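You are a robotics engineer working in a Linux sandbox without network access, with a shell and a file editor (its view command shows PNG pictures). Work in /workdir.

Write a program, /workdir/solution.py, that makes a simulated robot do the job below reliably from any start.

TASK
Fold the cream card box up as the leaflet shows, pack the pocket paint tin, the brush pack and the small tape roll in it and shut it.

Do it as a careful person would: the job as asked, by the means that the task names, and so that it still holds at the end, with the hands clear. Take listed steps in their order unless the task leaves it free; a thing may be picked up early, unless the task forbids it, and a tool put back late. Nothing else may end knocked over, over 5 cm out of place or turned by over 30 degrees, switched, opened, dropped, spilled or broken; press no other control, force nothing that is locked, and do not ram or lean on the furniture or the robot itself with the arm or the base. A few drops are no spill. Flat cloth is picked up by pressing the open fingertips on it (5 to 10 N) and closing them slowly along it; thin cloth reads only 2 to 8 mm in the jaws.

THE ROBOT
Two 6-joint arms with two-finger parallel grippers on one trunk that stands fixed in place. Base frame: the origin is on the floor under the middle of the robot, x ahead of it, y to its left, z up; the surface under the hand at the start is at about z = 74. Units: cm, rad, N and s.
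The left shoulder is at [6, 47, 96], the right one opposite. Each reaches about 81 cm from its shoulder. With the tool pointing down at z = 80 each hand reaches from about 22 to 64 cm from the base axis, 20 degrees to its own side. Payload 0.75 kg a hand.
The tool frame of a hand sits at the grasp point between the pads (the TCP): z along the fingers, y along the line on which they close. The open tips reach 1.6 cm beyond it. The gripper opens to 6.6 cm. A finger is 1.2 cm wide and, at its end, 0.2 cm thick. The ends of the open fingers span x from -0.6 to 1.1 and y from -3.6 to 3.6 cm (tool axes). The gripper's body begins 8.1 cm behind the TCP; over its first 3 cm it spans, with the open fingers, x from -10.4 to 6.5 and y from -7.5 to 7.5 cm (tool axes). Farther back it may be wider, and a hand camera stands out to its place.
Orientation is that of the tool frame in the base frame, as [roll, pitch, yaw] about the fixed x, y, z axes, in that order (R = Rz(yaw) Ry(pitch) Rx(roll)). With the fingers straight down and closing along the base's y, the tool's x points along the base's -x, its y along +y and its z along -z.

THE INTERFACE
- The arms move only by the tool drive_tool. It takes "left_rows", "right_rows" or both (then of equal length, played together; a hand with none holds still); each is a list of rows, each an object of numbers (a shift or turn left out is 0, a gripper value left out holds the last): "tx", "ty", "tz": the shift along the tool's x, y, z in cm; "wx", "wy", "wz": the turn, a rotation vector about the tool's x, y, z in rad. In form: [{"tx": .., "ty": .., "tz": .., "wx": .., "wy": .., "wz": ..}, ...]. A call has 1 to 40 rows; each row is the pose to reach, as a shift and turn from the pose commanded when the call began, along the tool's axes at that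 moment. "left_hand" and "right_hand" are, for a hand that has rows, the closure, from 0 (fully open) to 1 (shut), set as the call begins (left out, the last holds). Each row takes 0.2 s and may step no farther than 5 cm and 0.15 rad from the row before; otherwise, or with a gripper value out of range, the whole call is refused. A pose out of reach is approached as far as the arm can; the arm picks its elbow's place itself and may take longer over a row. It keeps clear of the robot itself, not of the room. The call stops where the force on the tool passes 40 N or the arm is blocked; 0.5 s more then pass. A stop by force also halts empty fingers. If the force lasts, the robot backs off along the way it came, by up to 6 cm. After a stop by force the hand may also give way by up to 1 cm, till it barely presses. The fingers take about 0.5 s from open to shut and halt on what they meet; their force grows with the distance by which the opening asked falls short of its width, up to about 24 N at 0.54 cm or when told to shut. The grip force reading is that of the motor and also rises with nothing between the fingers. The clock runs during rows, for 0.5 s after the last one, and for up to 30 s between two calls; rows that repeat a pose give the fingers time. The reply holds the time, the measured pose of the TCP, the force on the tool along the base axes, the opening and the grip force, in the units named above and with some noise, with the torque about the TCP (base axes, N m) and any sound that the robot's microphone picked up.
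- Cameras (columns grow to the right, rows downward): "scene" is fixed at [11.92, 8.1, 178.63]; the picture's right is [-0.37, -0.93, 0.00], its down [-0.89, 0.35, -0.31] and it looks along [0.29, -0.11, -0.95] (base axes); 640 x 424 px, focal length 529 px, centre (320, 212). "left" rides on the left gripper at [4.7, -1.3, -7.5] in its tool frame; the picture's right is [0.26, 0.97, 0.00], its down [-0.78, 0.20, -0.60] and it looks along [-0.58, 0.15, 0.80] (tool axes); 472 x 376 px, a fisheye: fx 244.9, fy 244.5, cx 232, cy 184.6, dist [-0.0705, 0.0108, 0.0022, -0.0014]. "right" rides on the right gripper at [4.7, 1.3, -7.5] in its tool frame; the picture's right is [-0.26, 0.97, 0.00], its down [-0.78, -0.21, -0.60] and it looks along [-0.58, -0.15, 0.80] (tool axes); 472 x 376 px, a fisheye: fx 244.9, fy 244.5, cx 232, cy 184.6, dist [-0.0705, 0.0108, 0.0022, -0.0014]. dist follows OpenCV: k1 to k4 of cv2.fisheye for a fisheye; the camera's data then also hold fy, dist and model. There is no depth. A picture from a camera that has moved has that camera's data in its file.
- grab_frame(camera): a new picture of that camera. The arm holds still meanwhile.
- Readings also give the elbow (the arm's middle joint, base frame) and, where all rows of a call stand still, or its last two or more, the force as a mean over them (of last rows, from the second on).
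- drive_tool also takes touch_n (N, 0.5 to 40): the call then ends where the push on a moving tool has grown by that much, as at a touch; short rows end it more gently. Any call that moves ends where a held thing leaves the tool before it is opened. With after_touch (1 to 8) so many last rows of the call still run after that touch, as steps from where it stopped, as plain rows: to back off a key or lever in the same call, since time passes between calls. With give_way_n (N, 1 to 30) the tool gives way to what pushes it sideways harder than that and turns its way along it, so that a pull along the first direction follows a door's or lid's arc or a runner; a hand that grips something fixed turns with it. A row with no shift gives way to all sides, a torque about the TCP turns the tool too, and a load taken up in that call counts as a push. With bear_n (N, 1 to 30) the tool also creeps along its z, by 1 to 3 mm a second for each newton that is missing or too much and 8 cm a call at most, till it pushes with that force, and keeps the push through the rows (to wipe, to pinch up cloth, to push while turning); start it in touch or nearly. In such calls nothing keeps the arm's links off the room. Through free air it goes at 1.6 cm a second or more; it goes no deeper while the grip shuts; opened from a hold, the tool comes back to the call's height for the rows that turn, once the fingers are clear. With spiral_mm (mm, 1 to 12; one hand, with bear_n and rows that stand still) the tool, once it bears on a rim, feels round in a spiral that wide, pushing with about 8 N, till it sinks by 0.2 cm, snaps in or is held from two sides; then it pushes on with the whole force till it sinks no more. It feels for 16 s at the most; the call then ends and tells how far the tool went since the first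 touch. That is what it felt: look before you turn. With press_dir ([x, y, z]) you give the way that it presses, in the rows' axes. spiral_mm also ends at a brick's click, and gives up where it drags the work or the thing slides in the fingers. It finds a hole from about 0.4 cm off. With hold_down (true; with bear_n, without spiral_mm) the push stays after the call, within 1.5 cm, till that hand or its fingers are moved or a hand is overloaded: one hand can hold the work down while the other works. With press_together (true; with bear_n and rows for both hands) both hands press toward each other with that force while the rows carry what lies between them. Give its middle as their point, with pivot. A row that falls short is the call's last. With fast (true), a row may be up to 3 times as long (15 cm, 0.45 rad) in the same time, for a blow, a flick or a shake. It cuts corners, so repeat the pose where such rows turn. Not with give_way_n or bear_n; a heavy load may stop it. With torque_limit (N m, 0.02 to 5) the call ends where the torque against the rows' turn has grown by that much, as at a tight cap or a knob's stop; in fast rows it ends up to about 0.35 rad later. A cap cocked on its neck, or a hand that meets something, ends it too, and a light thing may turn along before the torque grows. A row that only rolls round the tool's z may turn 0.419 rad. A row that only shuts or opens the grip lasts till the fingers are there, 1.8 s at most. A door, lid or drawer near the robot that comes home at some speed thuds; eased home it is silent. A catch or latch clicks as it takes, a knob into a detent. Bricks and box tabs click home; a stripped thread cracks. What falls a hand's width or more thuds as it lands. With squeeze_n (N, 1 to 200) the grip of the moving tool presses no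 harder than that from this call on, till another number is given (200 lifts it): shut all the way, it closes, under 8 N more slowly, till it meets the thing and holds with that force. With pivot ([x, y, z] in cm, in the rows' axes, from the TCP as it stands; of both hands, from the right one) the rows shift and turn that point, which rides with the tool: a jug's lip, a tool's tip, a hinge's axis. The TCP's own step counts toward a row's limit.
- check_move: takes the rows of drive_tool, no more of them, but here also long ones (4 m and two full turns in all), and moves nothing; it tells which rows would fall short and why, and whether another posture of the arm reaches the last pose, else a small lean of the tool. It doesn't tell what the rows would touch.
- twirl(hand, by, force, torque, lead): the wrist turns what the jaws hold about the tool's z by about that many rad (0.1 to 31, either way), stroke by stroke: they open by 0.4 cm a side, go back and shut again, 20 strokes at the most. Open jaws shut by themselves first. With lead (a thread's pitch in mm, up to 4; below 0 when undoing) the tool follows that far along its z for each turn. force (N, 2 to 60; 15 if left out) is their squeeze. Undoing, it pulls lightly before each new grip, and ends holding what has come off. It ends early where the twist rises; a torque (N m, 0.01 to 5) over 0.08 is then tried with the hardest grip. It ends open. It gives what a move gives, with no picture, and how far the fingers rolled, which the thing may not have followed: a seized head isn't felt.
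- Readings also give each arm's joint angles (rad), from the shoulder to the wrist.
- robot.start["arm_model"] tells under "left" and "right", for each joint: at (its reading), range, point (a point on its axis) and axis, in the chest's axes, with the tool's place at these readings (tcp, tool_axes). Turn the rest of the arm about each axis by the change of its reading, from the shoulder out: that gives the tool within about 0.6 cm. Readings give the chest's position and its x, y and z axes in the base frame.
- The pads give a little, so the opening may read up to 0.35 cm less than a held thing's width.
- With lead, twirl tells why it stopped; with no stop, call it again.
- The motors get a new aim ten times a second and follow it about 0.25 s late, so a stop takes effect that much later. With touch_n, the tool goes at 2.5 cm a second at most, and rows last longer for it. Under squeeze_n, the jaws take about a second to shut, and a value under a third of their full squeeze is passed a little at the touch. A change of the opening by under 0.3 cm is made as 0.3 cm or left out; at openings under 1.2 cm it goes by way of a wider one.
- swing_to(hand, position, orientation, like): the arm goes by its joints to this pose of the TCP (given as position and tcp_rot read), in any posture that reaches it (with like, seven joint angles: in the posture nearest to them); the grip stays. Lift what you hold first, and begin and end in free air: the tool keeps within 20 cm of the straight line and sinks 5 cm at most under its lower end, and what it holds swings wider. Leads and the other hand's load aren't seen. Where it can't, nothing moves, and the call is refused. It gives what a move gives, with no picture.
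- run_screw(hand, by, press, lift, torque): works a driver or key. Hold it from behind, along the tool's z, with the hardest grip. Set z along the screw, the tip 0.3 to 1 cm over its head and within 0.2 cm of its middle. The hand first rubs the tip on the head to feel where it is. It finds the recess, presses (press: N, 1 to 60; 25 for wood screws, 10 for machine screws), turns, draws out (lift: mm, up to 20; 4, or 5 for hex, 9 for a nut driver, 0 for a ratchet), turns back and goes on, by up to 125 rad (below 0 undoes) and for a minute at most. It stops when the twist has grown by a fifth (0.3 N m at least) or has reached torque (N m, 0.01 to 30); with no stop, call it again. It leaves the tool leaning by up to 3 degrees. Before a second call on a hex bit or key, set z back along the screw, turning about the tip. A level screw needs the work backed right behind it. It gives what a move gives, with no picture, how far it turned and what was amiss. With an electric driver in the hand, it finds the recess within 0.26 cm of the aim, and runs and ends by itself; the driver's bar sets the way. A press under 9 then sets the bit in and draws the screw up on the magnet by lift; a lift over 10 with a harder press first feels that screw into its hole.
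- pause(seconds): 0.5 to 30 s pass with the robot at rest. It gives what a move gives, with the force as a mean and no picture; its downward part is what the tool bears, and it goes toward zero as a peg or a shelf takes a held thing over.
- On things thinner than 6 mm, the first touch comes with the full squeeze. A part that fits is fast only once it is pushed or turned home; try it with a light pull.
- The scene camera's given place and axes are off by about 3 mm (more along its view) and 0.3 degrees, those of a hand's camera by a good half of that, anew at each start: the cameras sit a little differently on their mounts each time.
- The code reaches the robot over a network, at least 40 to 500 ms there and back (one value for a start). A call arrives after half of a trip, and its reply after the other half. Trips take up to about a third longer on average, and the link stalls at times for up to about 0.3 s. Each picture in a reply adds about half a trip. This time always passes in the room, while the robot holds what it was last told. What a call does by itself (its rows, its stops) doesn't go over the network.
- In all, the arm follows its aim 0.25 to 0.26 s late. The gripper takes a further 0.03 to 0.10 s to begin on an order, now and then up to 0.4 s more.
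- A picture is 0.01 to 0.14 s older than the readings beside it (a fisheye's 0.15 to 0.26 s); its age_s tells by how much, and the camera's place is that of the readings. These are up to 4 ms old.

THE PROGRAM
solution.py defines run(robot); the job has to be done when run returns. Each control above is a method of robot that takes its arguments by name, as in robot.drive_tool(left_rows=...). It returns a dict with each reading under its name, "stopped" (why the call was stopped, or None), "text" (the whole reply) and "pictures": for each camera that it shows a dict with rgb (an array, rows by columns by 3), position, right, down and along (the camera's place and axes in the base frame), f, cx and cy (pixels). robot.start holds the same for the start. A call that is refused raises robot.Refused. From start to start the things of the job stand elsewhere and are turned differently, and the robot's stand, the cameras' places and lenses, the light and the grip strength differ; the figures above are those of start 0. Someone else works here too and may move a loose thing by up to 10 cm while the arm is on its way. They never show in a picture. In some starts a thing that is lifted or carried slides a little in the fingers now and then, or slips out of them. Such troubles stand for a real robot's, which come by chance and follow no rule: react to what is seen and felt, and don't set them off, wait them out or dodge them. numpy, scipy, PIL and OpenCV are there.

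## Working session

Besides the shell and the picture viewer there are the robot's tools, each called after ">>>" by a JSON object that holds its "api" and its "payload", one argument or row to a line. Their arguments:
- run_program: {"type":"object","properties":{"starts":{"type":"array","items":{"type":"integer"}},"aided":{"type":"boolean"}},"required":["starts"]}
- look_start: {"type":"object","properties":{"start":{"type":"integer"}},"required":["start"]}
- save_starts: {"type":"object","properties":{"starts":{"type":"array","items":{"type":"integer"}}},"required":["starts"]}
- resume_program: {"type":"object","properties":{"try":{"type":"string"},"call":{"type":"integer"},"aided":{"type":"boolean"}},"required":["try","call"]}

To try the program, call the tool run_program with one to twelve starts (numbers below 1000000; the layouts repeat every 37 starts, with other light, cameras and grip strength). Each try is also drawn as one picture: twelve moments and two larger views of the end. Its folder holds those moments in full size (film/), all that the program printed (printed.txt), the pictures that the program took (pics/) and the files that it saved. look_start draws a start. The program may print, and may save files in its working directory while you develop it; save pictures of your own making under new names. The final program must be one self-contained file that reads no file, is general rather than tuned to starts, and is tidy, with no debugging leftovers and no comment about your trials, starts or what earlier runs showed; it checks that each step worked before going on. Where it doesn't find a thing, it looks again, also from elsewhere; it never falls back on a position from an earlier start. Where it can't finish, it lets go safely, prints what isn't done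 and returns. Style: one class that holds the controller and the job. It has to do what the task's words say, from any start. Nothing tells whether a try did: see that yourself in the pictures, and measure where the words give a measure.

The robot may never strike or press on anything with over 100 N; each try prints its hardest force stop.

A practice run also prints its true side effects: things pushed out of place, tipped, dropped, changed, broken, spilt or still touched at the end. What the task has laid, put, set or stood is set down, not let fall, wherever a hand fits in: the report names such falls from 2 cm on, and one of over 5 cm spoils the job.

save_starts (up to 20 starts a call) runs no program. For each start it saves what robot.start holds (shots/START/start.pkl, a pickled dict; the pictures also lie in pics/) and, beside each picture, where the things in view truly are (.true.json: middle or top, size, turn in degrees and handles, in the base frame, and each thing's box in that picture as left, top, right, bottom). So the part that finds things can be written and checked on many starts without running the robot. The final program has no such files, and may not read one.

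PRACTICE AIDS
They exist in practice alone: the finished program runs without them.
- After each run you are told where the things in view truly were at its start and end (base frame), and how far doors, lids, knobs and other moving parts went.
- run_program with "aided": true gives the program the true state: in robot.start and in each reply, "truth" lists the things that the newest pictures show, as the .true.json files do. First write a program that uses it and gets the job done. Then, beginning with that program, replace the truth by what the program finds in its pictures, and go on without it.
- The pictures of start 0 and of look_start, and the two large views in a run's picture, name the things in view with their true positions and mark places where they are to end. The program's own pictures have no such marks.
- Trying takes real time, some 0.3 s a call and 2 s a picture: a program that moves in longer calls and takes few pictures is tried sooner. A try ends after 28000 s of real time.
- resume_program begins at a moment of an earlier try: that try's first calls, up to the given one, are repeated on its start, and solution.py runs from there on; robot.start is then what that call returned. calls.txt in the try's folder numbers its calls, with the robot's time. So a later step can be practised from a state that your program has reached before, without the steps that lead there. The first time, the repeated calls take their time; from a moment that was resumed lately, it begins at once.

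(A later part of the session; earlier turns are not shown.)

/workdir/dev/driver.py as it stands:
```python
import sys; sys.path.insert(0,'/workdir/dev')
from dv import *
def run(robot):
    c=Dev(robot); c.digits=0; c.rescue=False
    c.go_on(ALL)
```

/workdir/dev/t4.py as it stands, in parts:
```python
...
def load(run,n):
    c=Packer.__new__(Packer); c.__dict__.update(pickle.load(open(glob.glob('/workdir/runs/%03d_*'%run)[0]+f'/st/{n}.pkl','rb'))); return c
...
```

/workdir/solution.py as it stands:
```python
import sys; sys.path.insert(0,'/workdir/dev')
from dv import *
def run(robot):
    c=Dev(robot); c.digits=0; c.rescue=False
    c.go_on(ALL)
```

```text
truly, at the end (base frame, cm): cream card box middle [38.6, -10.9, 74.1], turned 3.0 degrees; pocket paint tin middle [35.7, -11.8, 75.1], turned 92.0 degrees; cream card box inside top [38.6, -10.7, 74.3], turned 3.0 degrees; brush pack middle [38.5, -5.4, 75.1], turned -178.0 degrees; small tape roll middle [42.5, -12.4, 75.2], turned 163.0 degrees; cream card box lid flap middle [37.0, 19.5, 74.2], turned to 0.1 degrees (shut 90.0, open 0.0); cream card box left lid wing middle [28.4, 9.7, 75.8], turned to 59.3 degrees (shut 90.0, open 0.0); cream card box lid middle [37.5, 9.8, 74.1], turned to -0.0 degrees (shut 90.0, open 0.0); cream card box wall top middle [39.0, -18.7, 79.1], turned to 87.5 degrees (shut 90.0, open 0.0); cream card box front wall middle [39.1, -19.0, 76.6], turned to 89.4 degrees (shut 90.0, open 0.0); cream card box inner wall middle [39.0, -18.3, 76.7], turned to 91.6 degrees (shut 90.0, open 0.0); cream card box right lid wing middle [47.6, 10.7, 74.2], turned to 0.2 degrees (shut 90.0, open 0.0); cream card box left side middle [30.1, -11.3, 76.6], turned to 91.4 degrees (shut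 90.0, open 0.0); cream card box back wall middle [38.1, -0.3, 74.1], turned to -0.0 degrees (shut 90.0, open 0.0); cream card box left back ear middle [32.4, -3.6, 76.5], turned to 94.3 degrees (shut 90.0, open 0.0); cream card box right back ear middle [44.1, -2.9, 76.5], turned to 93.6 degrees (shut 90.0, open 0.0)
truly, parts that move: cream card box left side turns from 90 (shut) to 0 (open) degrees: 0 at the start, 0 to 159 on the way, 91.4 at the end; cream card box left back ear turns from 90 (shut) to 0 (open) degrees: 0 at the start, -72.5 to 166 on the way, 94.3 at the end; cream card box back wall turns from 90 (shut) to 0 (open) degrees: -0 at the start, -1.3 to 1.1 on the way, -0 at the end; cream card box inner wall turns from 90 (shut) to 0 (open) degrees: 0 at the start, 0 to 141.2 on the way, 91.6 at the end; cream card box left front ear turns from 90 (shut) to 0 (open) degrees: -0 at the start, -72.5 to 143.1 on the way, 89.6 at the end; cream card box front wall turns from 90 (shut) to 0 (open) degrees: -0 at the start, -0 to 90.7 on the way, 89.4 at the end; cream card box left lid wing turns from 90 (shut) to 0 (open) degrees: 0 at the start, 0 to 102.7 on the way, 59.3 at the end; cream card box lid turns from 90 (shut) to 0 (open) degrees: 0 at the start, -0.4 to 0.1 on the way, -0 at the end
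Given up (folding the near wing panel). Not done: fold lid
N=91.0 nb=94.0 in=92.0 nf=90.0 fr=89.0 nw=59.0 F=91.0 rim=88.0 fb=94.0 ff=90.0 B=38.6,-10.9,0.0/3/0

start 45: the program ran to its end; ended at 2272 s after 1028 calls; force stops 2, the hardest at 44 N; side effects: none; picture: runs/073_start45/film.png
truly, at the start (base frame, cm): cream card box middle [38.8, 5.5, 74.1], turned 32.0 degrees; pocket paint tin middle [48.7, -16.7, 74.8], turned -132.0 degrees; cream card box inside top [38.7, 5.6, 74.3], turned 32.0 degrees; brush pack middle [26.3, -19.5, 74.8], turned 92.0 degrees; small tape roll middle [34.4, -20.6, 74.9], turned -35.0 degrees; cream card box left side middle [29.4, -0.4, 74.1], turned to 0.0 degrees (shut 90.0, open 0.0); cream card box front wall middle [44.4, -3.5, 74.1], turned to -0.0 degrees (shut 90.0, open 0.0); cream card box back wall middle [33.2, 14.5, 74.1], turned to -0.0 degrees (shut 90.0, open 0.0); cream card box left back ear middle [23.8, 8.5, 74.1], turned to 0.0 degrees (shut 90.0, open 0.0); cream card box left front ear middle [35.1, -9.5, 74.1], turned to -0.0 degrees (shut 90.0, open 0.0); cream card box wall top middle [45.9, -5.9, 74.1], turned to -0.0 degrees (shut 90.0, open 0.0); cream card box right side middle [48.2, 11.4, 74.1], turned to 0.0 degrees (shut 90.0, open 0.0); cream card box inner wall middle [47.4, -8.2, 74.1], turned to -0.0 degrees (shut 90.0, open 0.0); cream card box right back ear middle [42.6, 20.3, 74.1], turned to 0.0 degrees (shut 90.0, open 0.0); cream card box right front ear middle [53.9, 2.2, 74.1], turned to -0.0 degrees (shut 90.0, open 0.0); cream card box lid middle [27.8, 23.0, 74.1], turned to -0.0 degrees (shut 90.0, open 0.0)
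truly, at the end (base frame, cm): cream card box inside top [38.6, -9.5, 74.3], turned -3.0 degrees; cream card box wall top middle [38.2, -17.5, 79.0], turned to 92.5 degrees (shut 90.0, open 0.0); cream card box front wall middle [38.2, -17.8, 76.6], turned to 89.4 degrees (shut 90.0, open 0.0); cream card box inner wall middle [38.2, -17.1, 76.6], turned to 86.7 degrees (shut 90.0, open 0.0); cream card box left side middle [30.0, -9.2, 76.6], turned to 91.5 degrees (shut 90.0, open 0.0); cream card box left lid wing middle [30.7, -8.8, 76.8], turned to 98.1 degrees (shut 90.0, open 0.0); cream card box lid middle [38.6, -8.9, 78.7], turned to 94.8 degrees (shut 90.0, open 0.0); cream card box back wall middle [39.0, -1.4, 76.6], turned to 87.6 degrees (shut 90.0, open 0.0); cream card box right side middle [47.2, -10.1, 76.6], turned to 91.5 degrees (shut 90.0, open 0.0); violet paint pot middle [37.1, 53.8, 75.2], turned 90.0 degrees; ochre paint pot middle [43.7, 53.8, 75.2], turned 90.0 degrees; black paint pot middle [30.5, 60.2, 75.2], turned 90.0 degrees; lemon yellow paint pot middle [37.1, 60.2, 75.2], turned 90.0 degrees; round mixing cup middle [51.7, 55.0, 74.9], turned 90.0 degrees; box leaflet middle [70.1, 7.6, 87.3], turned -89.0 degrees; turquoise paint pot middle [43.7, 60.2, 75.2], turned 90.0 degrees
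truly, parts that move: cream card box left side turns from 90 (shut) to 0 (open) degrees: 0 at the start, 0 to 158.7 on the way, 91.5 at the end; cream card box front wall turns from 90 (shut) to 0 (open) degrees: -0 at the start, -0.1 to 90.7 on the way, 89.4 at the end; cream card box back wall turns from 90 (shut) to 0 (open) degrees: -0 at the start, -1.3 to 90.7 on the way, 87.6 at the end; cream card box left back ear turns from 90 (shut) to 0 (open) degrees: 0 at the start, -71.3 to 164.8 on the way, 89.5 at the end; cream card box left front ear turns from 90 (shut) to 0 (open) degrees: -0 at the start, -71.3 to 145.6 on the way, 89.6 at the end; cream card box wall top turns from 90 (shut) to 0 (open) degrees: -0 at the start, -2.3 to 94.7 on the way, 92.5 at the end; cream card box right side turns from 90 (shut) to 0 (open) degrees: 0 at the start, 0 to 160.4 on the way, 91.5 at the end; cream card box inner wall turns from 90 (shut) to 0 (open) degrees: -0 at the start, -0 to 139.7 on the way, 86.7 at the end
The box is folded, packed and shut.
N=92.0 fr=89.0 bk=88.0 nb=90.0 nf=90.0 rim=92.0 F=92.0 in=87.0 fb=90.0 ff=90.0 lid=95.0 flap=85.0 fw=98.0 nw=98.0 B=38.6,-9.7,0.0/-3/0

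start 47: the program ran to its end; ended at 392 s after 183 calls; force stops 0; side effects: none; picture: runs/073_start47/film.png
truly, at the start (base frame, cm): cream card box middle [44.5, 18.7, 74.1], turned -6.0 degrees; pocket paint tin middle [59.6, -8.5, 74.8], turned -31.0 degrees; cream card box inside top [44.6, 18.9, 74.3], turned -6.0 degrees; brush pack middle [49.6, -9.4, 74.8], turned 98.0 degrees; small tape roll middle [61.6, -18.3, 74.9], turned 123.0 degrees; cream card box inner wall middle [42.9, 2.6, 74.1], turned to 0.0 degrees (shut 90.0, open 0.0); cream card box wall top middle [43.2, 5.3, 74.1], turned to -0.0 degrees (shut 90.0, open 0.0); cream card box left front ear middle [32.4, 9.1, 74.1], turned to -0.0 degrees (shut 90.0, open 0.0); cream card box front wall middle [43.5, 8.1, 74.1], turned to -0.0 degrees (shut 90.0, open 0.0); cream card box left side middle [33.5, 19.8, 74.1], turned to 0.0 degrees (shut 90.0, open 0.0); cream card box right front ear middle [54.5, 6.9, 74.1], turned to -0.0 degrees (shut 90.0, open 0.0); cream card box left back ear middle [34.6, 30.3, 74.1], turned to 0.0 degrees (shut 90.0, open 0.0); cream card box back wall middle [45.6, 29.3, 74.1], turned to -0.0 degrees (shut 90.0, open 0.0); cream card box right side middle [55.6, 17.6, 74.1], turned to 0.0 degrees (shut 90.0, open 0.0); cream card box left lid wing middle [36.6, 40.6, 74.1], turned to 0.0 degrees (shut 90.0, open 0.0)
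truly, at the end (base frame, cm): cream card box middle [44.5, 18.7, 74.1], turned -6.0 degrees; pocket paint tin middle [59.9, -6.6, 74.8], turned -31.0 degrees; cream card box inside top [44.6, 18.9, 74.3], turned -6.0 degrees; brush pack middle [49.6, -9.4, 74.8], turned 98.0 degrees; small tape roll middle [61.6, -18.3, 74.9], turned 123.0 degrees; cream card box left lid wing middle [36.6, 40.6, 74.1], turned to 0.0 degrees (shut 90.0, open 0.0); cream card box inner wall middle [42.9, 2.6, 74.1], turned to 0.0 degrees (shut 90.0, open 0.0); cream card box left front ear middle [32.4, 9.1, 74.1], turned to -0.0 degrees (shut 90.0, open 0.0); grey paint pot middle [40.5, 58.8, 75.2], turned 90.0 degrees; cream card box left back ear middle [34.6, 30.3, 74.1], turned to 0.0 degrees (shut 90.0, open 0.0); cream card box wall top middle [43.2, 5.3, 74.1], turned to -0.0 degrees (shut 90.0, open 0.0); cream card box lid middle [46.6, 39.3, 74.1], turned to 0.0 degrees (shut 90.0, open 0.0); cream card box lid flap middle [47.6, 48.9, 74.1], turned to 0.0 degrees (shut 90.0, open 0.0); cream card box front wall middle [43.5, 8.1, 74.1], turned to -0.0 degrees (shut 90.0, open 0.0); violet paint pot middle [47.1, 58.8, 75.2], turned 90.0 degrees; black paint pot middle [40.5, 65.2, 75.2], turned 90.0 degrees
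truly, parts that move: cream card box inner wall turns from 90 (shut) to 0 (open) degrees: 0 at the start, 0 to 0 on the way, 0 at the end; cream card box wall top turns from 90 (shut) to 0 (open) degrees: -0 at the start, -0 to -0 on the way, -0 at the end; cream card box left front ear turns from 90 (shut) to 0 (open) degrees: -0 at the start, -0 to -0 on the way, -0 at the end; cream card box front wall turns from 90 (shut) to 0 (open) degrees: -0 at the start, -0 to -0 on the way, -0 at the end; cream card box left side turns from 90 (shut) to 0 (open) degrees: 0 at the start, 0 to 0 on the way, 0 at the end; cream card box right front ear turns from 90 (shut) to 0 (open) degrees: -0 at the start, -0 to -0 on the way, -0 at the end; cream card box left back ear turns from 90 (shut) to 0 (open) degrees: 0 at the start, 0 to 0 on the way, 0 at the end; cream card box back wall turns from 90 (shut) to 0 (open) degrees: -0 at the start, -0 to -0 on the way, -0 at the end
Given up (making room for the box). Not done: fold walls
B=44.5,18.7,0.0/-6/0

start 50: the program ran to its end; ended at 1940 s after 881 calls; force stops 0; side effects: none; picture: runs/073_start50/film.png
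truly, at the start (base frame, cm): cream card box middle [39.9, 2.0, 74.1], turned 0.0 degrees; pocket paint tin middle [62.4, -29.0, 74.8], turned -166.0 degrees; cream card box inside top [39.9, 2.2, 74.3], turned 0.0 degrees; brush pack middle [41.8, -26.2, 74.8], turned 32.0 degrees; small tape roll middle [28.0, -22.1, 74.9], turned 157.0 degrees; cream card box left side middle [28.8, 2.1, 74.1], turned to 0.0 degrees (shut 90.0, open 0.0); cream card box left front ear middle [28.8, -8.7, 74.1], turned to -0.0 degrees (shut 90.0, open 0.0); cream card box left back ear middle [28.8, 12.7, 74.1], turned to 0.0 degrees (shut 90.0, open 0.0); cream card box front wall middle [39.9, -8.6, 74.1], turned to -0.0 degrees (shut 90.0, open 0.0); cream card box wall top middle [39.9, -11.4, 74.1], turned to -0.0 degrees (shut 90.0, open 0.0); cream card box back wall middle [39.9, 12.7, 74.1], turned to -0.0 degrees (shut 90.0, open 0.0); cream card box inner wall middle [39.9, -14.1, 74.1], turned to 0.0 degrees (shut 90.0, open 0.0); cream card box right side middle [51.0, 2.0, 74.1], turned to 0.0 degrees (shut 90.0, open 0.0); cream card box left lid wing middle [29.9, 23.1, 74.1], turned to 0.0 degrees (shut 90.0, open 0.0); cream card box right front ear middle [51.0, -8.7, 74.1], turned to -0.0 degrees (shut 90.0, open 0.0); cream card box lid middle [40.0, 22.8, 74.1], turned to 0.0 degrees (shut 90.0, open 0.0)
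truly, at the end (base frame, cm): cream card box middle [38.7, -8.0, 74.1], turned -2.0 degrees; cream card box inside top [38.7, -7.8, 74.3], turned -2.0 degrees; cream card box wall top middle [38.4, -15.8, 79.0], turned to 91.6 degrees (shut 90.0, open 0.0); cream card box front wall middle [38.4, -16.2, 76.6], turned to 89.4 degrees (shut 90.0, open 0.0); cream card box inner wall middle [38.4, -15.5, 76.6], turned to 87.6 degrees (shut 90.0, open 0.0); grey paint pot middle [30.5, 43.8, 75.2], turned 90.0 degrees; violet paint pot middle [37.1, 43.8, 75.2], turned 90.0 degrees; ochre paint pot middle [43.7, 43.8, 75.2], turned 90.0 degrees; cream card box left side middle [30.1, -7.7, 76.6], turned to 91.5 degrees (shut 90.0, open 0.0); cream card box left lid wing middle [30.8, -7.3, 76.8], turned to 98.9 degrees (shut 90.0, open 0.0); cream card box lid middle [38.7, -7.3, 78.7], turned to 94.8 degrees (shut 90.0, open 0.0); cream card box back wall middle [38.9, 0.3, 76.6], turned to 87.6 degrees (shut 90.0, open 0.0); lemon yellow paint pot middle [37.1, 50.2, 75.2], turned 90.0 degrees; cream card box right side middle [47.2, -8.3, 76.6], turned to 91.5 degrees (shut 90.0, open 0.0); turquoise paint pot middle [43.7, 50.2, 75.2], turned 90.0 degrees; round mixing cup middle [51.7, 45.0, 74.9], turned 90.0 degrees
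truly, parts that move: cream card box left side turns from 90 (shut) to 0 (open) degrees: 0 at the start, 0 to 159.9 on the way, 91.5 at the end; cream card box left front ear turns from 90 (shut) to 0 (open) degrees: -0 at the start, -75.4 to 150.4 on the way, 89.6 at the end; cream card box left back ear turns from 90 (shut) to 0 (open) degrees: 0 at the start, -75.4 to 161.7 on the way, 89.5 at the end; cream card box front wall turns from 90 (shut) to 0 (open) degrees: -0 at the start, -0 to 90.7 on the way, 89.4 at the end; cream card box wall top turns from 90 (shut) to 0 (open) degrees: -0 at the start, -0 to 94.2 on the way, 91.6 at the end; cream card box back wall turns from 90 (shut) to 0 (open) degrees: -0 at the start, -1.2 to 90.7 on the way, 87.6 at the end; cream card box inner wall turns from 90 (shut) to 0 (open) degrees: 0 at the start, 0 to 137.6 on the way, 87.6 at the end; cream card box right side turns from 90 (shut) to 0 (open) degrees: 0 at the start, 0 to 155.1 on the way, 91.5 at the end
The box is folded, packed and shut.
N=92.0 nf=90.0 nb=90.0 fr=89.0 rim=92.0 bk=88.0 in=88.0 F=92.0 nw=99.0 ff=90.0 lid=95.0 flap=85.0 fw=102.0 fb=90.0 B=38.7,-8.0,0.0/-2/0

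start 53: the program ran to its end; ended at 2263 s after 1062 calls; force stops 1, the hardest at 40 N; side effects: none; picture: runs/073_start53/film.png
truly, at the start (base frame, cm): cream card box middle [35.1, 8.8, 74.1], turned 14.0 degrees; pocket paint tin middle [51.7, -22.2, 74.8], turned -91.0 degrees; cream card box inside top [35.1, 9.0, 74.3], turned 14.0 degrees; brush pack middle [43.6, -18.8, 74.8], turned 75.0 degrees; small tape roll middle [30.5, -17.5, 74.9], turned -60.0 degrees; cream card box left side middle [24.3, 6.2, 74.1], turned to 0.0 degrees (shut 90.0, open 0.0); cream card box left front ear middle [26.8, -4.3, 74.1], turned to -0.0 degrees (shut 90.0, open 0.0); cream card box front wall middle [37.6, -1.5, 74.1], turned to -0.0 degrees (shut 90.0, open 0.0); cream card box left back ear middle [21.9, 16.5, 74.1], turned to 0.0 degrees (shut 90.0, open 0.0); cream card box back wall middle [32.6, 19.1, 74.1], turned to -0.0 degrees (shut 90.0, open 0.0); cream card box wall top middle [38.3, -4.3, 74.1], turned to -0.0 degrees (shut 90.0, open 0.0); cream card box inner wall middle [38.9, -6.9, 74.1], turned to 0.0 degrees (shut 90.0, open 0.0); cream card box right side middle [45.9, 11.4, 74.1], turned to 0.0 degrees (shut 90.0, open 0.0); cream card box right front ear middle [48.4, 0.9, 74.1], turned to -0.0 degrees (shut 90.0, open 0.0); cream card box right back ear middle [43.4, 21.7, 74.1], turned to 0.0 degrees (shut 90.0, open 0.0); cream card box left lid wing middle [20.4, 26.9, 74.1], turned to 0.0 degrees (shut 90.0, open 0.0)
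truly, at the end (base frame, cm): cream card box middle [38.5, -16.6, 74.1], turned 2.0 degrees; pocket paint tin middle [35.7, -18.0, 75.1], turned -87.0 degrees; cream card box inside top [38.5, -16.4, 74.3], turned 2.0 degrees; brush pack middle [38.5, -11.7, 75.1], turned 3.0 degrees; small tape roll middle [41.6, -18.3, 75.2], turned -59.0 degrees; cream card box lid flap middle [37.2, 13.8, 74.2], turned to 0.1 degrees (shut 90.0, open 0.0); cream card box left lid wing middle [27.6, 4.0, 74.5], turned to 12.2 degrees (shut 90.0, open 0.0); cream card box wall top middle [38.8, -24.4, 79.1], turned to 90.5 degrees (shut 90.0, open 0.0); cream card box lid middle [37.6, 4.2, 74.1], turned to -0.0 degrees (shut 90.0, open 0.0); cream card box front wall middle [38.8, -24.7, 76.6], turned to 89.4 degrees (shut 90.0, open 0.0); cream card box inner wall middle [38.8, -24.0, 76.6], turned to 88.7 degrees (shut 90.0, open 0.0); cream card box right lid wing middle [47.7, 4.9, 74.2], turned to 0.2 degrees (shut 90.0, open 0.0); cream card box left side middle [29.9, -16.9, 76.6], turned to 91.5 degrees (shut 90.0, open 0.0); cream card box back wall middle [38.0, -5.9, 74.1], turned to 0.0 degrees (shut 90.0, open 0.0); cream card box left back ear middle [32.3, -9.2, 76.5], turned to 94.5 degrees (shut 90.0, open 0.0); cream card box right back ear middle [44.0, -8.6, 76.5], turned to 92.8 degrees (shut 90.0, open 0.0)
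truly, parts that move: cream card box left side turns from 90 (shut) to 0 (open) degrees: 0 at the start, 0 to 157.3 on the way, 91.5 at the end; cream card box left front ear turns from 90 (shut) to 0 (open) degrees: -0 at the start, -66.5 to 148.7 on the way, 89.6 at the end; cream card box front wall turns from 90 (shut) to 0 (open) degrees: -0 at the start, -0 to 90.8 on the way, 89.4 at the end; cream card box left back ear turns from 90 (shut) to 0 (open) degrees: 0 at the start, -66.5 to 163.3 on the way, 94.5 at the end; cream card box back wall turns from 90 (shut) to 0 (open) degrees: -0 at the start, -1.3 to 0.2 on the way, 0 at the end; cream card box wall top turns from 90 (shut) to 0 (open) degrees: -0 at the start, -3 to 95 on the way, 90.5 at the end; cream card box inner wall turns from 90 (shut) to 0 (open) degrees: 0 at the start, -0.1 to 110.6 on the way, 88.7 at the end; cream card box right side turns from 90 (shut) to 0 (open) degrees: 0 at the start, 0 to 159.1 on the way, 91.5 at the end
Given up (folding the near wing panel). Not done: fold lid
N=92.0 nf=90.0 fr=89.0 nb=94.0 rim=90.0 in=89.0 F=92.0 ff=90.0 fb=93.0 nw=12.0 B=38.5,-16.6,0.0/2/0

start 55: the program ran to its end; ended at 1997 s after 945 calls; force stops 0; side effects: none; picture: runs/073_start55/film.png
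truly, at the start (base frame, cm): cream card box middle [41.6, 3.2, 74.1], turned 8.0 degrees; pocket paint tin middle [67.1, -26.5, 74.8], turned 71.0 degrees; cream card box inside top [41.6, 3.3, 74.3], turned 8.0 degrees; brush pack middle [58.6, -19.7, 74.8], turned 101.0 degrees; small tape roll middle [39.2, -22.5, 74.9], turned 12.0 degrees; cream card box left side middle [30.6, 1.6, 74.1], turned to 0.0 degrees (shut 90.0, open 0.0); cream card box left back ear middle [29.1, 12.0, 74.1], turned to 0.0 degrees (shut 90.0, open 0.0); cream card box back wall middle [40.1, 13.7, 74.1], turned to -0.0 degrees (shut 90.0, open 0.0); cream card box left front ear middle [32.1, -9.1, 74.1], turned to -0.0 degrees (shut 90.0, open 0.0); cream card box front wall middle [43.1, -7.4, 74.1], turned to -0.0 degrees (shut 90.0, open 0.0); cream card box wall top middle [43.5, -10.1, 74.1], turned to -0.0 degrees (shut 90.0, open 0.0); cream card box right side middle [52.6, 4.7, 74.1], turned to 0.0 degrees (shut 90.0, open 0.0); cream card box inner wall middle [43.9, -12.8, 74.1], turned to 0.0 degrees (shut 90.0, open 0.0); cream card box left lid wing middle [28.6, 22.5, 74.1], turned to 0.0 degrees (shut 90.0, open 0.0); cream card box right back ear middle [51.1, 15.2, 74.1], turned to 0.0 degrees (shut 90.0, open 0.0); cream card box lid middle [38.6, 23.7, 74.1], turned to 0.0 degrees (shut 90.0, open 0.0)
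truly, at the end (base frame, cm): cream card box inside top [39.0, -8.3, 74.3], turned -3.0 degrees; cream card box wall top middle [38.6, -16.4, 79.0], turned to 94.0 degrees (shut 90.0, open 0.0); cream card box front wall middle [38.6, -16.7, 76.6], turned to 89.5 degrees (shut 90.0, open 0.0); cream card box inner wall middle [38.6, -16.0, 76.6], turned to 85.1 degrees (shut 90.0, open 0.0); cream card box left side middle [30.4, -8.1, 76.6], turned to 91.5 degrees (shut 90.0, open 0.0); cream card box left lid wing middle [31.1, -7.6, 76.8], turned to 97.9 degrees (shut 90.0, open 0.0); cream card box lid middle [39.1, -7.8, 78.7], turned to 94.8 degrees (shut 90.0, open 0.0); cream card box back wall middle [39.4, -0.3, 76.6], turned to 87.6 degrees (shut 90.0, open 0.0); grey paint pot middle [35.5, 48.8, 75.2], turned 90.0 degrees; violet paint pot middle [42.1, 48.8, 75.2], turned 90.0 degrees; cream card box right side middle [47.6, -8.9, 76.6], turned to 91.5 degrees (shut 90.0, open 0.0); ochre paint pot middle [48.7, 48.8, 75.2], turned 90.0 degrees; black paint pot middle [35.5, 55.2, 75.2], turned 90.0 degrees; lemon yellow paint pot middle [42.1, 55.2, 75.2], turned 90.0 degrees; turquoise paint pot middle [48.7, 55.2, 75.2], turned 90.0 degrees; round mixing cup middle [56.7, 50.0, 74.9], turned 90.0 degrees
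truly, parts that move: cream card box left side turns from 90 (shut) to 0 (open) degrees: 0 at the start, 0 to 159.7 on the way, 91.5 at the end; cream card box left back ear turns from 90 (shut) to 0 (open) degrees: 0 at the start, -74.5 to 161.6 on the way, 89.5 at the end; cream card box back wall turns from 90 (shut) to 0 (open) degrees: -0 at the start, -1.2 to 90.6 on the way, 87.6 at the end; cream card box left front ear turns from 90 (shut) to 0 (open) degrees: -0 at the start, -74.6 to 144.7 on the way, 89.6 at the end; cream card box front wall turns from 90 (shut) to 0 (open) degrees: -0 at the start, -0 to 90.6 on the way, 89.5 at the end; cream card box wall top turns from 90 (shut) to 0 (open) degrees: -0 at the start, -0 to 95.1 on the way, 94 at the end; cream card box right side turns from 90 (shut) to 0 (open) degrees: 0 at the start, 0 to 159.2 on the way, 91.5 at the end; cream card box inner wall turns from 90 (shut) to 0 (open) degrees: 0 at the start, 0 to 110.6 on the way, 85.1 at the end
The box is folded, packed and shut.
N=92.0 nb=90.0 bk=88.0 nf=90.0 fr=90.0 rim=94.0 F=92.0 in=85.0 nw=98.0 fb=90.0 lid=95.0 flap=85.0 fw=101.0 ff=90.0 B=39.0,-8.5,0.0/-3/0

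start 56: the program ran to its end; ended at 2382 s after 988 calls; force stops 0; side effects: none; picture: runs/073_start56/film.png
truly, at the start (base frame, cm): cream card box middle [44.6, 8.3, 74.1], turned -7.0 degrees; pocket paint tin middle [56.6, -24.0, 74.8], turned -159.0 degrees; cream card box inside top [44.7, 8.4, 74.3], turned -7.0 degrees; brush pack middle [41.5, -25.1, 74.8], turned -22.0 degrees; small tape roll middle [47.3, -16.1, 74.9], turned 6.0 degrees; cream card box left side middle [33.6, 9.7, 74.1], turned to 0.0 degrees (shut 90.0, open 0.0); cream card box left front ear middle [32.2, -0.9, 74.1], turned to -0.0 degrees (shut 90.0, open 0.0); cream card box left back ear middle [35.0, 20.2, 74.1], turned to 0.0 degrees (shut 90.0, open 0.0); cream card box front wall middle [43.2, -2.3, 74.1], turned to -0.0 degrees (shut 90.0, open 0.0); cream card box wall top middle [42.9, -5.0, 74.1], turned to -0.0 degrees (shut 90.0, open 0.0); cream card box back wall middle [46.0, 18.8, 74.1], turned to -0.0 degrees (shut 90.0, open 0.0); cream card box inner wall middle [42.5, -7.8, 74.1], turned to 0.0 degrees (shut 90.0, open 0.0); cream card box right side middle [55.7, 6.8, 74.1], turned to 0.0 degrees (shut 90.0, open 0.0); cream card box right front ear middle [54.2, -3.8, 74.1], turned to -0.0 degrees (shut 90.0, open 0.0); cream card box left lid wing middle [37.4, 30.4, 74.1], turned to 0.0 degrees (shut 90.0, open 0.0); cream card box right back ear middle [57.0, 17.3, 74.1], turned to 0.0 degrees (shut 90.0, open 0.0)
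truly, at the end (base frame, cm): cream card box middle [40.6, -10.4, 74.1], turned -2.0 degrees; cream card box inside top [40.6, -10.3, 74.3], turned -2.0 degrees; cream card box wall top middle [40.2, -18.3, 79.0], turned to 92.5 degrees (shut 90.0, open 0.0); cream card box front wall middle [40.2, -18.6, 76.6], turned to 89.4 degrees (shut 90.0, open 0.0); cream card box inner wall middle [40.3, -17.9, 76.6], turned to 86.7 degrees (shut 90.0, open 0.0); cream card box lid flap middle [40.3, -17.5, 77.0], turned to 86.9 degrees (shut 90.0, open 0.0); cream card box back wall middle [40.9, -2.2, 76.6], turned to 87.5 degrees (shut 90.0, open 0.0); cream card box left side middle [32.0, -10.1, 76.6], turned to 91.5 degrees (shut 90.0, open 0.0); cream card box left lid wing middle [32.6, -9.7, 77.1], turned to 97.3 degrees (shut 90.0, open 0.0); cream card box lid middle [40.6, -9.7, 79.0], turned to 92.7 degrees (shut 90.0, open 0.0); grey paint pot middle [40.5, 48.8, 75.2], turned 90.0 degrees; cream card box right side middle [49.1, -10.8, 76.6], turned to 91.5 degrees (shut 90.0, open 0.0); violet paint pot middle [47.1, 48.8, 75.2], turned 90.0 degrees; black paint pot middle [40.5, 55.2, 75.2], turned 90.0 degrees; ochre paint pot middle [53.7, 48.8, 75.2], turned 90.0 degrees; lemon yellow paint pot middle [47.1, 55.2, 75.2], turned 90.0 degrees
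truly, parts that move: cream card box left side turns from 90 (shut) to 0 (open) degrees: 0 at the start, 0 to 158.5 on the way, 91.5 at the end; cream card box left front ear turns from 90 (shut) to 0 (open) degrees: -0 at the start, -70.8 to 149.3 on the way, 89.6 at the end; cream card box left back ear turns from 90 (shut) to 0 (open) degrees: 0 at the start, -70.8 to 161.8 on the way, 90.6 at the end; cream card box front wall turns from 90 (shut) to 0 (open) degrees: -0 at the start, -0 to 90.9 on the way, 89.4 at the end; cream card box wall top turns from 90 (shut) to 0 (open) degrees: -0 at the start, -3.6 to 95.2 on the way, 92.5 at the end; cream card box back wall turns from 90 (shut) to 0 (open) degrees: -0 at the start, -1.2 to 90.7 on the way, 87.5 at the end; cream card box inner wall turns from 90 (shut) to 0 (open) degrees: 0 at the start, 0 to 135.9 on the way, 86.7 at the end; cream card box right side turns from 90 (shut) to 0 (open) degrees: 0 at the start, 0 to 159 on the way, 91.5 at the end
The box is folded, packed and shut.
N=92.0 nf=90.0 nb=91.0 fr=89.0 rim=92.0 bk=88.0 in=87.0 F=92.0 ff=90.0 nw=97.0 fb=90.0 flap=87.0 lid=93.0 fw=100.0 B=40.6,-10.4,0.0/-2/0
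```

```bash
cd /workdir/dev; for s in 3 37 39 41 42 44 45 50 53 55 56; do echo -n "$s:$(grep -c '== rolling' ../runs/073_start$s/log.txt) "; done; echo; awk '/== packing the paint/{n++} n==1||n==2' ../runs/073_start3/log.txt | grep -v '^ *trim\|^ *see\|wait | *$\|pic .* | *$\|STATE\|vis ' | sed 's/\.0\b//g' | cut -c1-170 | head -50
```

```text
3:1 37:1 39:1 41:1 42:1 44:1 45:3 50:1 53:1 55:1 56:1 
    == packing the paint tin
    grasp paint tin 263 [-0.39  0.1  -0.92] -87
    best right 281
#678  r 26.6,-14.5,7.2 e-0.1,0.2,0.4 F4,-0,2 g6.5 | 
    spot paint tin right [ 65.1 -13.4 177. ] err [0.8 0.7] -1 tilt 0
#681  r 26.5,-14.5,6.7 e-0.3,0.2,-0.1 F-10,-1,2 g0 | 
#682  r 26.3,-13.8,6.3 e-1,-3.9,2.3 F-9,-4,2 g0 |  right hand out of reach, approached as far as the arm can: row 2 (row 2: joint 2 at its end (1 is at the shoulder); sho
#683  r 26.1,-13.6,5.2 e-1.1,-3.8,2.3 F-8,-3,4 g0 | 
#684  r 26,-13.6,4.3 e-1.3,-3.8,2.3 F4,2,2 g0 |  right hand out of reach, approached as far as the arm can: row 4 (row 4: joint 2 at its end (1 is at the shoulder); short
#685  r 25.4,-14,3 e-1.8,-4.2,0.9 F-10,-2,2 g0 | 
#686  r 25.2,-14,2.8 e-2,-4.1,0.7 F3,1,2 g0 | 
#687  r 16.1,-16.2,3 e-0.5,-3.7,0.9 F13,2,-6 g0 | 
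#688  r 16.2,-16.2,3.1 e-0.3,-3.7,1 F3,1,-6 g0 | 
#689  r 16.5,-15.9,5.3 e-0.1,-3.3,2.3 F-2,0,-4 g0 | 
#690 SURVEY r -2.4,-26.4,27.4 e0.5,-3.6,2.6 F8,5,2 g0 | 
#691  r -2.6,-26.4,27.3 e0.3,-3.6,2.5 F0,0,5 g0 | 
#692  r -7.7,-25.6,22.3 e0.3,-3.6,2.3 F1,0,2 g0 | 
    gauge right [ 0.22 -3.61  2.24  0.6  -0.34 -0.29]
#694  r -2.8,-0.5,24.6 e0.1,0.2,-0.1 F-10,-13,-6 g6.6 | 
#697  r 16.1,-12.2,12 e0.1,0.2,-0 F-18,-10,-3 g6.6 | 
    spot paint tin right [ 64.7 -13.4 177.2] err [0.4 0.7] -1 tilt 0
    == packing the paint tin
    grasp paint tin 260 [-0.39  0.1  -0.92] -87
    best right 279
#700  r 26,-13.7,7.3 e-0.8,0,-0.2 F3,-0,1 g6.6 | 
    spot paint tin right [ 65.3 -12.9 177.9] err [1.  1.2] 0 tilt 0
#703  r 25.9,-13.7,7.5 e-0.9,-0,0 F15,4,-4 g0 | 
#704  r 24.8,-11.5,4.4 e-2.7,-2.2,0.4 F0,-1,2 g0 |  right hand out of reach, approached as far as the arm can: row 4 (row 4: joint 2 at its end (1 is at the shoulder); sh
#705  r 25.2,-11.4,4.2 e-2.3,-2.1,1.4 F-9,-3,3 g0 | 
#706  r 24.9,-11.6,3 e-2.5,-2.3,1 F1,-0,3 g0 | 
#707  r 24.8,-11.6,2.8 e-2.6,-2.3,0.8 F-3,-1,4 g0 |  right hand out of reach, approached as far as the arm can: row 2 (row 2: joint 2 at its end (1 is at the shoulder); s
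#708  r 24.5,-11.5,2.5 e-2.9,-2.2,0.5 F-9,-3,3 g0 | 
#709  r 11.4,-14.5,2.6 e-0.5,-1.3,0.6 F12,2,-5 g0 | 
#710  r 11.6,-14.4,2.9 e-0.3,-1.2,0.9 F9,3,-6 g0 | 
#711  r 12.3,-14.2,5.2 e0.3,-0.9,2.2 F-0,-0,-5 g0 | 
#712 SURVEY r -3.1,-23.8,26.4 e-0.2,-1,1.7 F8,4,1 g0 | 
#713  r -2.9,-23.7,26.4 e-0.1,-1,1.7 F-4,-2,0 g0 | 
#714  r -8.1,-23,21.5 e-0.1,-0.9,1.5 F1,0,3 g0 | 
    gauge right [-0.3  -0.99  1.32  1.3  -1.23 -0.34]
#716  r -2.8,-0.5,24.6 e0.1,0.2,-0.1 F-10,-15,-5 g6.6 | 
#719  r 16,-12.1,11.9 e0.2,0,-0.1 F-18,-10,-2 g6.6 | 
    spot paint tin right [ 64.6 -13.5 177.3] err [0.5 0.6] 0 tilt 0
```

```bash
cd /workdir/dev; for r in 066_start3 073_start3 073_start41 073_start47 073_start55 073_start50; do echo "$r $(grep -m1 '^ *table' ../runs/$r/log.txt) | $(grep 'grasp paint' ../runs/$r/log.txt | head -3 | awk '{print $4}' | tr '\n' ' ')"; python3 - <<EOF
import pickle,glob
from dv import *
for n in range(60,140):
    t=pickle.load(open(f'/workdir/runs/$r/st/{n}.pkl','rb'))
    if t['blocks']: break
print('   ',n,{k:(v['centre'],v['size'] if 'size' in v else '',v['yaw']) for k,v in t['true'].items() if 'leaflet' in k or 'tin' in k})
EOF
done
```

```text
066_start3     table [ 20.8 -21.6  59.6 -16.4] | 255 12 
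    82 {'pocket paint tin': ([64.3, -14.1, 74.8], [9.0, 4.6, 1.7], -2.0), 'box leaflet': ([68.2, 12.6, 87.3], [42.0, 19.3, 26.5], -90.0)}
073_start3     table [ 20.8 -21.6  60.  -16.4] | 263 260 265 
    82 {'pocket paint tin': ([64.3, -14.1, 74.8], [9.0, 4.6, 1.7], -2.0), 'box leaflet': ([68.2, 12.6, 87.3], [42.0, 19.3, 26.5], -90.0)}
073_start41     table [ 20.8 -27.2  60.  -22.4] | 266 263 267 
    83 {'pocket paint tin': ([63.2, -18.0, 74.8], [9.0, 4.6, 1.7], -57.0), 'box leaflet': ([68.7, 12.9, 87.3], [42.0, 19.3, 26.5], -92.0)}
073_start47     table [ 29.6 -22.4  70.   -7.2] | 107 159 166 
    81 {'pocket paint tin': ([59.6, -8.5, 74.8], [9.0, 4.6, 1.7], -31.0), 'box leaflet': ([78.9, 14.5, 87.3], [42.0, 19.3, 26.5], -90.0)}
073_start55     table [ 25.2 -32.   65.2 -17.6] | 21 
    83 {'pocket paint tin': ([67.1, -26.5, 74.8], [9.0, 4.6, 1.7], 71.0), 'box leaflet': ([73.9, 2.4, 87.3], [42.0, 19.3, 26.5], -92.0)}
073_start50     table [ 20.4 -36.8  59.2 -32.4] | 173 22 
    83 {'pocket paint tin': ([62.4, -29.0, 74.8], [9.0, 4.6, 1.7], -166.0), 'box leaflet': ([68.6, 0.2, 87.3], [42.0, 19.3, 26.5], -89.0)}
```

```bash
cd /workdir/dev; awk '/fold_walls/{n=1} n' ../runs/073_start47/log.txt | grep -v '^ *trim\|^ *see\|wait | *$\|pic .* | *$\|STATE\|vis ' | sed 's/\.0\b//g' | cut -c1-150 | head -24; grep 'room\|grasp\|best' ../runs/073_start47/log.txt | cut -c1-160 | tail -9
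```

```text
    ##### fold_walls
    at 81
    room 6 [('paint tin', array([ 52.6, -19.4,   0. ])), ('brush pack', array([ 41.1, -19.9,   0. ]))]
    grasp paint tin 107 [-0.54 -0.1  -0.83] 32
    best right 22
#82  r 14.6,-28.2,7.6 e0.1,-0,0.1 F-8,-6,3 g6.6 | 
    spot paint tin right [ 58.8  -8.7 -32.4] err [-0.8 -0.2] -1 tilt 0
#85  r 14.6,-28.2,7.9 e0.1,0,0.4 F9,9,-3 g0 | 
#86  r 17.2,-25.8,4.2 e-0.2,-0.2,0.2 F-9,-9,1 g0 | 
#87  r 17.3,-25.6,3.1 e-0.1,0,0.3 F-7,-6,3 g0 | 
#88  r 17.2,-25.7,2 e-0.2,-0.1,0.1 F-8,-6,8 g0 | 
#89  r 17.3,-25.6,2 e-0.1,-0,0 F-6,-5,13 g0 | 
#90  r 17.3,-25.6,2 e-0.1,-0.1,0 F-7,-10,11 g0 | 
#91  r 17.1,-24,2 e-0.1,-0.3,0 F-8,-11,13 g0 | 
#92  r 17.1,-23.9,2 e-0.1,-0.3,0 F-8,-9,13 g0 | 
#93  r 17.2,-23.6,3.2 e-0,0.1,0.2 F-1,-1,-6 g0 | 
#94  r 14,-26.4,9.3 e-0.2,-0.1,0.3 F9,9,-2 g0 | 
#95  r 8.6,-28.2,11.8 e0.1,0.1,-0.2 F-13,-14,-2 g6.5 | 
    spot brush pack right [49.1 -9.5 97.8] err [-0.5 -0.1] 0 tilt 0
    fit paint tin right [ 59.    -7.09 148.91  -0.45] 0.17 30
    spot tape roll right [ 61.  -18.4   0. ] err [-0.6 -0.1]  tilt 0
#98  r -5.1,-32.5,16.1 e0.1,0.1,0.1 F7,9,-1 g6.5 | 
    spot paint tin right [ 58.9  -7.  -32.6] err [-0.7 -0.3] -2 tilt 0
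    spot tape roll right [ 61.  -18.5   0. ] err [-0.6 -0.2]  tilt 0
    best right 22
    room 6 [('paint tin', array([ 52.6, -19.4,   0. ])), ('brush pack', array([ 41.1, -19.9,   0. ]))]
    grasp paint tin 189 [ 0.54  0.1  -0.83] 33
    best right 22
    room 6 [('paint tin', array([ 52.6, -19.4,   0. ])), ('brush pack', array([ 41.1, -19.9,   0. ]))]
    grasp paint tin 182 [-0.54 -0.1  -0.83] 32
    best right 20
    FAILED making room for the box
    BACK OFF making room for the box
```

```bash
cd /workdir/dev; for s in 44 53; do echo "--- $s"; awk '/fold_lid/{n=1} n' ../runs/073_start$s/log.txt | grep '==\|team\|near wing\|BACK\|vis \|bent\|reloc\|FAIL' | sed 's/np.float64//g; s/\.0\b//g; s/^ *//' | cut -c1-100 | tr '\n' ';' | sed 's/;==/\n==/g; s/bent //g' | cut -c1-520 | head -12; echo; done
```

```text
--- 44
== moving the box into reach;vis look [ 0.2 -0.5  0.3] ;vis survey [-0.  -0.6  0.1] 
== folding the near wing panel;team right 16 20 ((5), 22.3) lean [0.1  0.39 0.91];near wing 22.3 20 [20];vis look [ 0.5 -0.7 -0.4] ;vis look [ 0.4 -0.5 -0.1] ;vis look [ 0.4 -0.4 -0.1] nw=13+0 ;80;75;73;71;70;70;70;71;75;76;vis survey [ 0.4 -0.9  0.1] nw=48+0 
== folding the near wing panel;team right 11 20 ((5), 22.3) lean [0.1  0.39 0.91];near wing 22.3 20 [20];vis look [ 0.5 -0.7  0.1] ;vis look [ 0.4 -0.5  0.5] ;86;79;77;77;76;77;81;83;80;78;vis survey [ 0.4 -0.9 -0.1] nw=52+1 
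== folding the near wing panel;team right 15 25 ((5), 20) lean [0.3  0.27 0.91];near wing 20 20 [10];vis look [ 0.5 -0.7  0.2] ;vis look [ 0.4 -0.8 -0.1] ;93;84;80;79;79;79;79;80;80;81;vis survey [ 0.4 -1.  -0.7] nw=56+0 
== folding the near wing panel;team right 18 26 ((5), 22.3) lean [0.41 0.38 0.83];near wing 22.3 20 [10];vis look [ 0.4 -0.6 -0.5] ;vis look [ 0.4 -0.4  0.5] ;101;90;84;81;83;82;81;81;82;83;vis survey [ 0.4 -0.8 -0.2] nw=59+0 ;FAILED folding the near wing panel;BACK OFF folding the near wing panel;

--- 53
== moving the box into reach;vis look [ 0.3  0.  -0.3] ff=90+11 ;vis survey [ 0.1  0.  -0.1] ff=90+11 
== folding the near wing panel;team right 3 24 ((5), 22.3) lean [0.16 0.53 0.83];near wing 22.3 20 [10];vis look [0.1 0.1 0.2] ff=90+11 ;vis look [ 0.1  0.  -0.1] ff=90+11 ;vis look [ 0.2  0.  -0.9] nw=11-1 ff=90+11 ;139;145;150;157;162;vis survey [ 0.1 -0.2 -0.3] nw=12+0 ff=90+11 
== folding the near wing panel;team right 13 24 ((5), 22.3) lean [0.18 0.53 0.83];near wing 22.3 20 [10];vis look [ 0.1  0.1 -0.1] ff=90+11 ;vis look [ 0.1  0.  -0.7] ff=90+11 ;128;128;132;133;139;140;146;146;153;153;vis survey [ 0.1 -0.2  0. ] nw=12+1 ff=90+11 
== folding the near wing panel;team right 17 24 ((5), 22.3) lean [0.18 0.53 0.83];near wing 22.3 20 [10];vis look [0.1 0.1 0.2] ff=90+11 ;vis look [ 0.  -0.1 -0.2] ff=90+11 ;122;123;126;127;132;133;138;139;143;143;vis survey [ 0.2 -0.3 -0.5] nw=12+2 ff=90+11 
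== folding the near wing panel;team right 21 24 ((5), 22.3) lean [0.19 0.53 0.83];near wing 22.3 20 [10];vis look [ 0.1  0.1 -0.4] ff=90+11 ;vis look [ 0.1 -0.  -0.7] ff=90+11 ;124;124;126;130;130;132;133;134;135;136;vis survey [ 0.1 -0.2 -0. ] nw=12+1 ff=90+11 ;FAILED folding the near wing panel;BACK OFF folding the near wing panel;
```

```bash
cd /workdir/dev; for s in 44 53; do echo "--- $s"; awk '/== folding the near wing/{n++} n==1' ../runs/073_start$s/log.txt | grep -v '^ *trim\|^ *see\|wait | *$\|pic .* | *$\|STATE\|vis \|bent' | sed 's/\.0\b//g' | cut -c1-135 | tail -n +9 | head -26; done
```

```text
--- 44
#749  l 5.1,22.5,0.6 e0.1,0.2,0.1 F1,1,12 g0 | B=39.5,-11.1,0.1/1/0
#750  l 5.1,22.5,0.7 e0.1,0.2,0.1 F2,-1,31 g0 | 
#751  l 5.1,22.5,0.7 e0.1,0.2,0.2 F12,-3,31 g0 | 
#752  r -11.6,22.2,7.4 e-0.6,-0.1,-0.2 F-7,-14,1 g6.6 | 
#755  r -10.3,22.3,2 e-0.5,0,0.1 F-4,-7,3 g6.6 | 
#756  r -10.3,22.2,0.6 e-0.5,-0.2,-0 F-0,-1,15 g6.6 | 
#757  r -9.8,22.1,0.6 e-0.7,-0.2,-0 F-11,-13,10 g6.6 | 
#758  r -9,22.1,0.7 e0.2,-0.2,-0 F-14,-5,9 g6.6 | 
#759  r -8.9,22.1,1.7 e-0.2,0,-0.4 F-9,10,-8 g6.6 | nw=14
#760 wait | nw=16
#761  r -8.5,22.1,2.8 e-0.2,0,-0.1 F-12,-2,-4 g6.6 | nw=30
#762 wait | nw=13
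#763  r -10.4,22,3.6 e-0.4,-0,-0 F7,15,-4 g6.6 | 
#764  r -11.8,21.8,5.6 e-0.7,-0.5,-2 F-2,-7,-3 g6.6 | 
#765  r -11.6,22.3,7.4 e-0.5,-0,-0.2 F-1,-2,-4 g6.6 | 
#768  r -12.2,19.9,1.4 e-0.5,-0.1,0.1 F1,3,4 g3.3 | 
#769  r -12.2,19.7,0.5 e-0.5,-0.3,-0 F0,3,6 g3.2 | nw=5
#770  r -10.3,20,1.9 e-2.2,-0,-0.7 F-18,-20,4 g3.5 | nw=24
#771  r -6.9,20.5,1.8 e-2.7,0.5,-0.6 F-17,-13,6 g3.4 | nw=85
#772 wait | nw=86
#773  r -7.1,19.8,2.1 e-1.4,-0.2,-1.3 F6,16,-6 g3.3 | nw=82
#775  r -7.2,19.7,2.2 e-1.2,-0.3,-1.3 F4,10,-7 g3.3 | nw=80
#777  r -7.3,19.7,2.2 e-1.2,-0.3,-1.2 F6,15,-6 g3.3 | nw=78
#779  r -7.4,19.7,2.3 e-1.2,-0.3,-1.1 F6,15,-6 g3.3 | 
#780 wait | nw=77
#781  r -7.4,19.6,2.4 e-1.2,-0.4,-1.1 F4,10,-6 g3.3 | 
--- 53
#862  l 5.1,22.2,0.7 e0.1,-0.1,0.1 F-2,4,10 g0 | B=39.4,-17,0.1/0/0
#863  l 5.1,22.2,0.6 e0.1,-0.1,0.1 F1,-1,31 g0 | 
#864  l 5.1,22.2,0.7 e0.1,-0.1,0.1 F15,-8,27 g0 | 
#865  r -11.6,21.7,7.5 e-0.6,-0.6,-0.1 F-4,-12,1 g6.6 | B=39.3,-16.9,0.1/0/0
#868  r -10.3,22,1.7 e-0.4,-0.3,-0.2 F-5,-12,4 g6.6 | 
#869  r -10.3,21.9,0.5 e-0.5,-0.4,-0.1 F-6,-12,16 g6.6 | B=39.2,-16.9,0.1/0/0
#870  r -10,21.9,0.5 e-0.9,-0.4,-0 F-16,-19,14 g6.6 | 
#871  r -9.1,21.9,0.6 e0,-0.4,0 F-18,-8,12 g6.6 | 
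#872  r -9,21.8,1.6 e-0.2,-0,-0.4 F-15,4,-8 g6.6 | nw=15
#873 wait | nw=18
#874  r -8.8,21.9,2.3 e-0.3,-0,-0.5 F-13,1,-6 g6.6 | nw=26
#875 wait | nw=30
#876  r -6.5,21.2,3.7 e1.3,-0.6,0.1 F-1,-0,-4 g6.6 | nw=11
#878  r -10.5,21.6,3.2 e-0.4,-0.3,-0.3 F5,14,-4 g6.6 | 
#879  r -11.5,21.3,5 e-0.5,-1,-2.5 F1,-0,-5 g6.6 | 
#880  r -11.3,22.1,7.1 e-0.3,-0.2,-0.4 F0,-1,-6 g6.6 | 
#881 wait | B=39.2,-16.9,0.1/1/0
#883  r -12,19.7,1 e-0.3,-0.3,-0.4 F-1,-3,3 g3.3 | 
#884  r -11.9,19.7,0.8 e-0.2,-0.3,0.2 F1,1,3 g3.3 |  right hand out of reach, approached as far as the arm can: row 3 (row 3: the arm w
#885  r -8.1,19.5,2.7 e0,-0.4,0.1 F-4,-10,0 g3.3 | nw=12
#886  r -4.7,19.4,2.3 e-0.5,-0.6,-0.1 F-7,-13,1 g3.3 | 
#888  r -4.6,19.4,2 e-0.6,-0.6,-0.1 F-7,-12,2 g3.3 | nb=94
#889 wait | in=89
#890  r -4.4,19.5,1.9 e-0.6,-0.5,0.1 F-3,-6,4 g3.3 | 
#892  r -4.4,19.3,1.5 e-0.6,-0.6,-0 F-6,-11,4 g3.3 | 
#894  r -4.2,19.5,1.4 e-0.6,-0.5,0 F-6,-9,2 g3.3 | 
```

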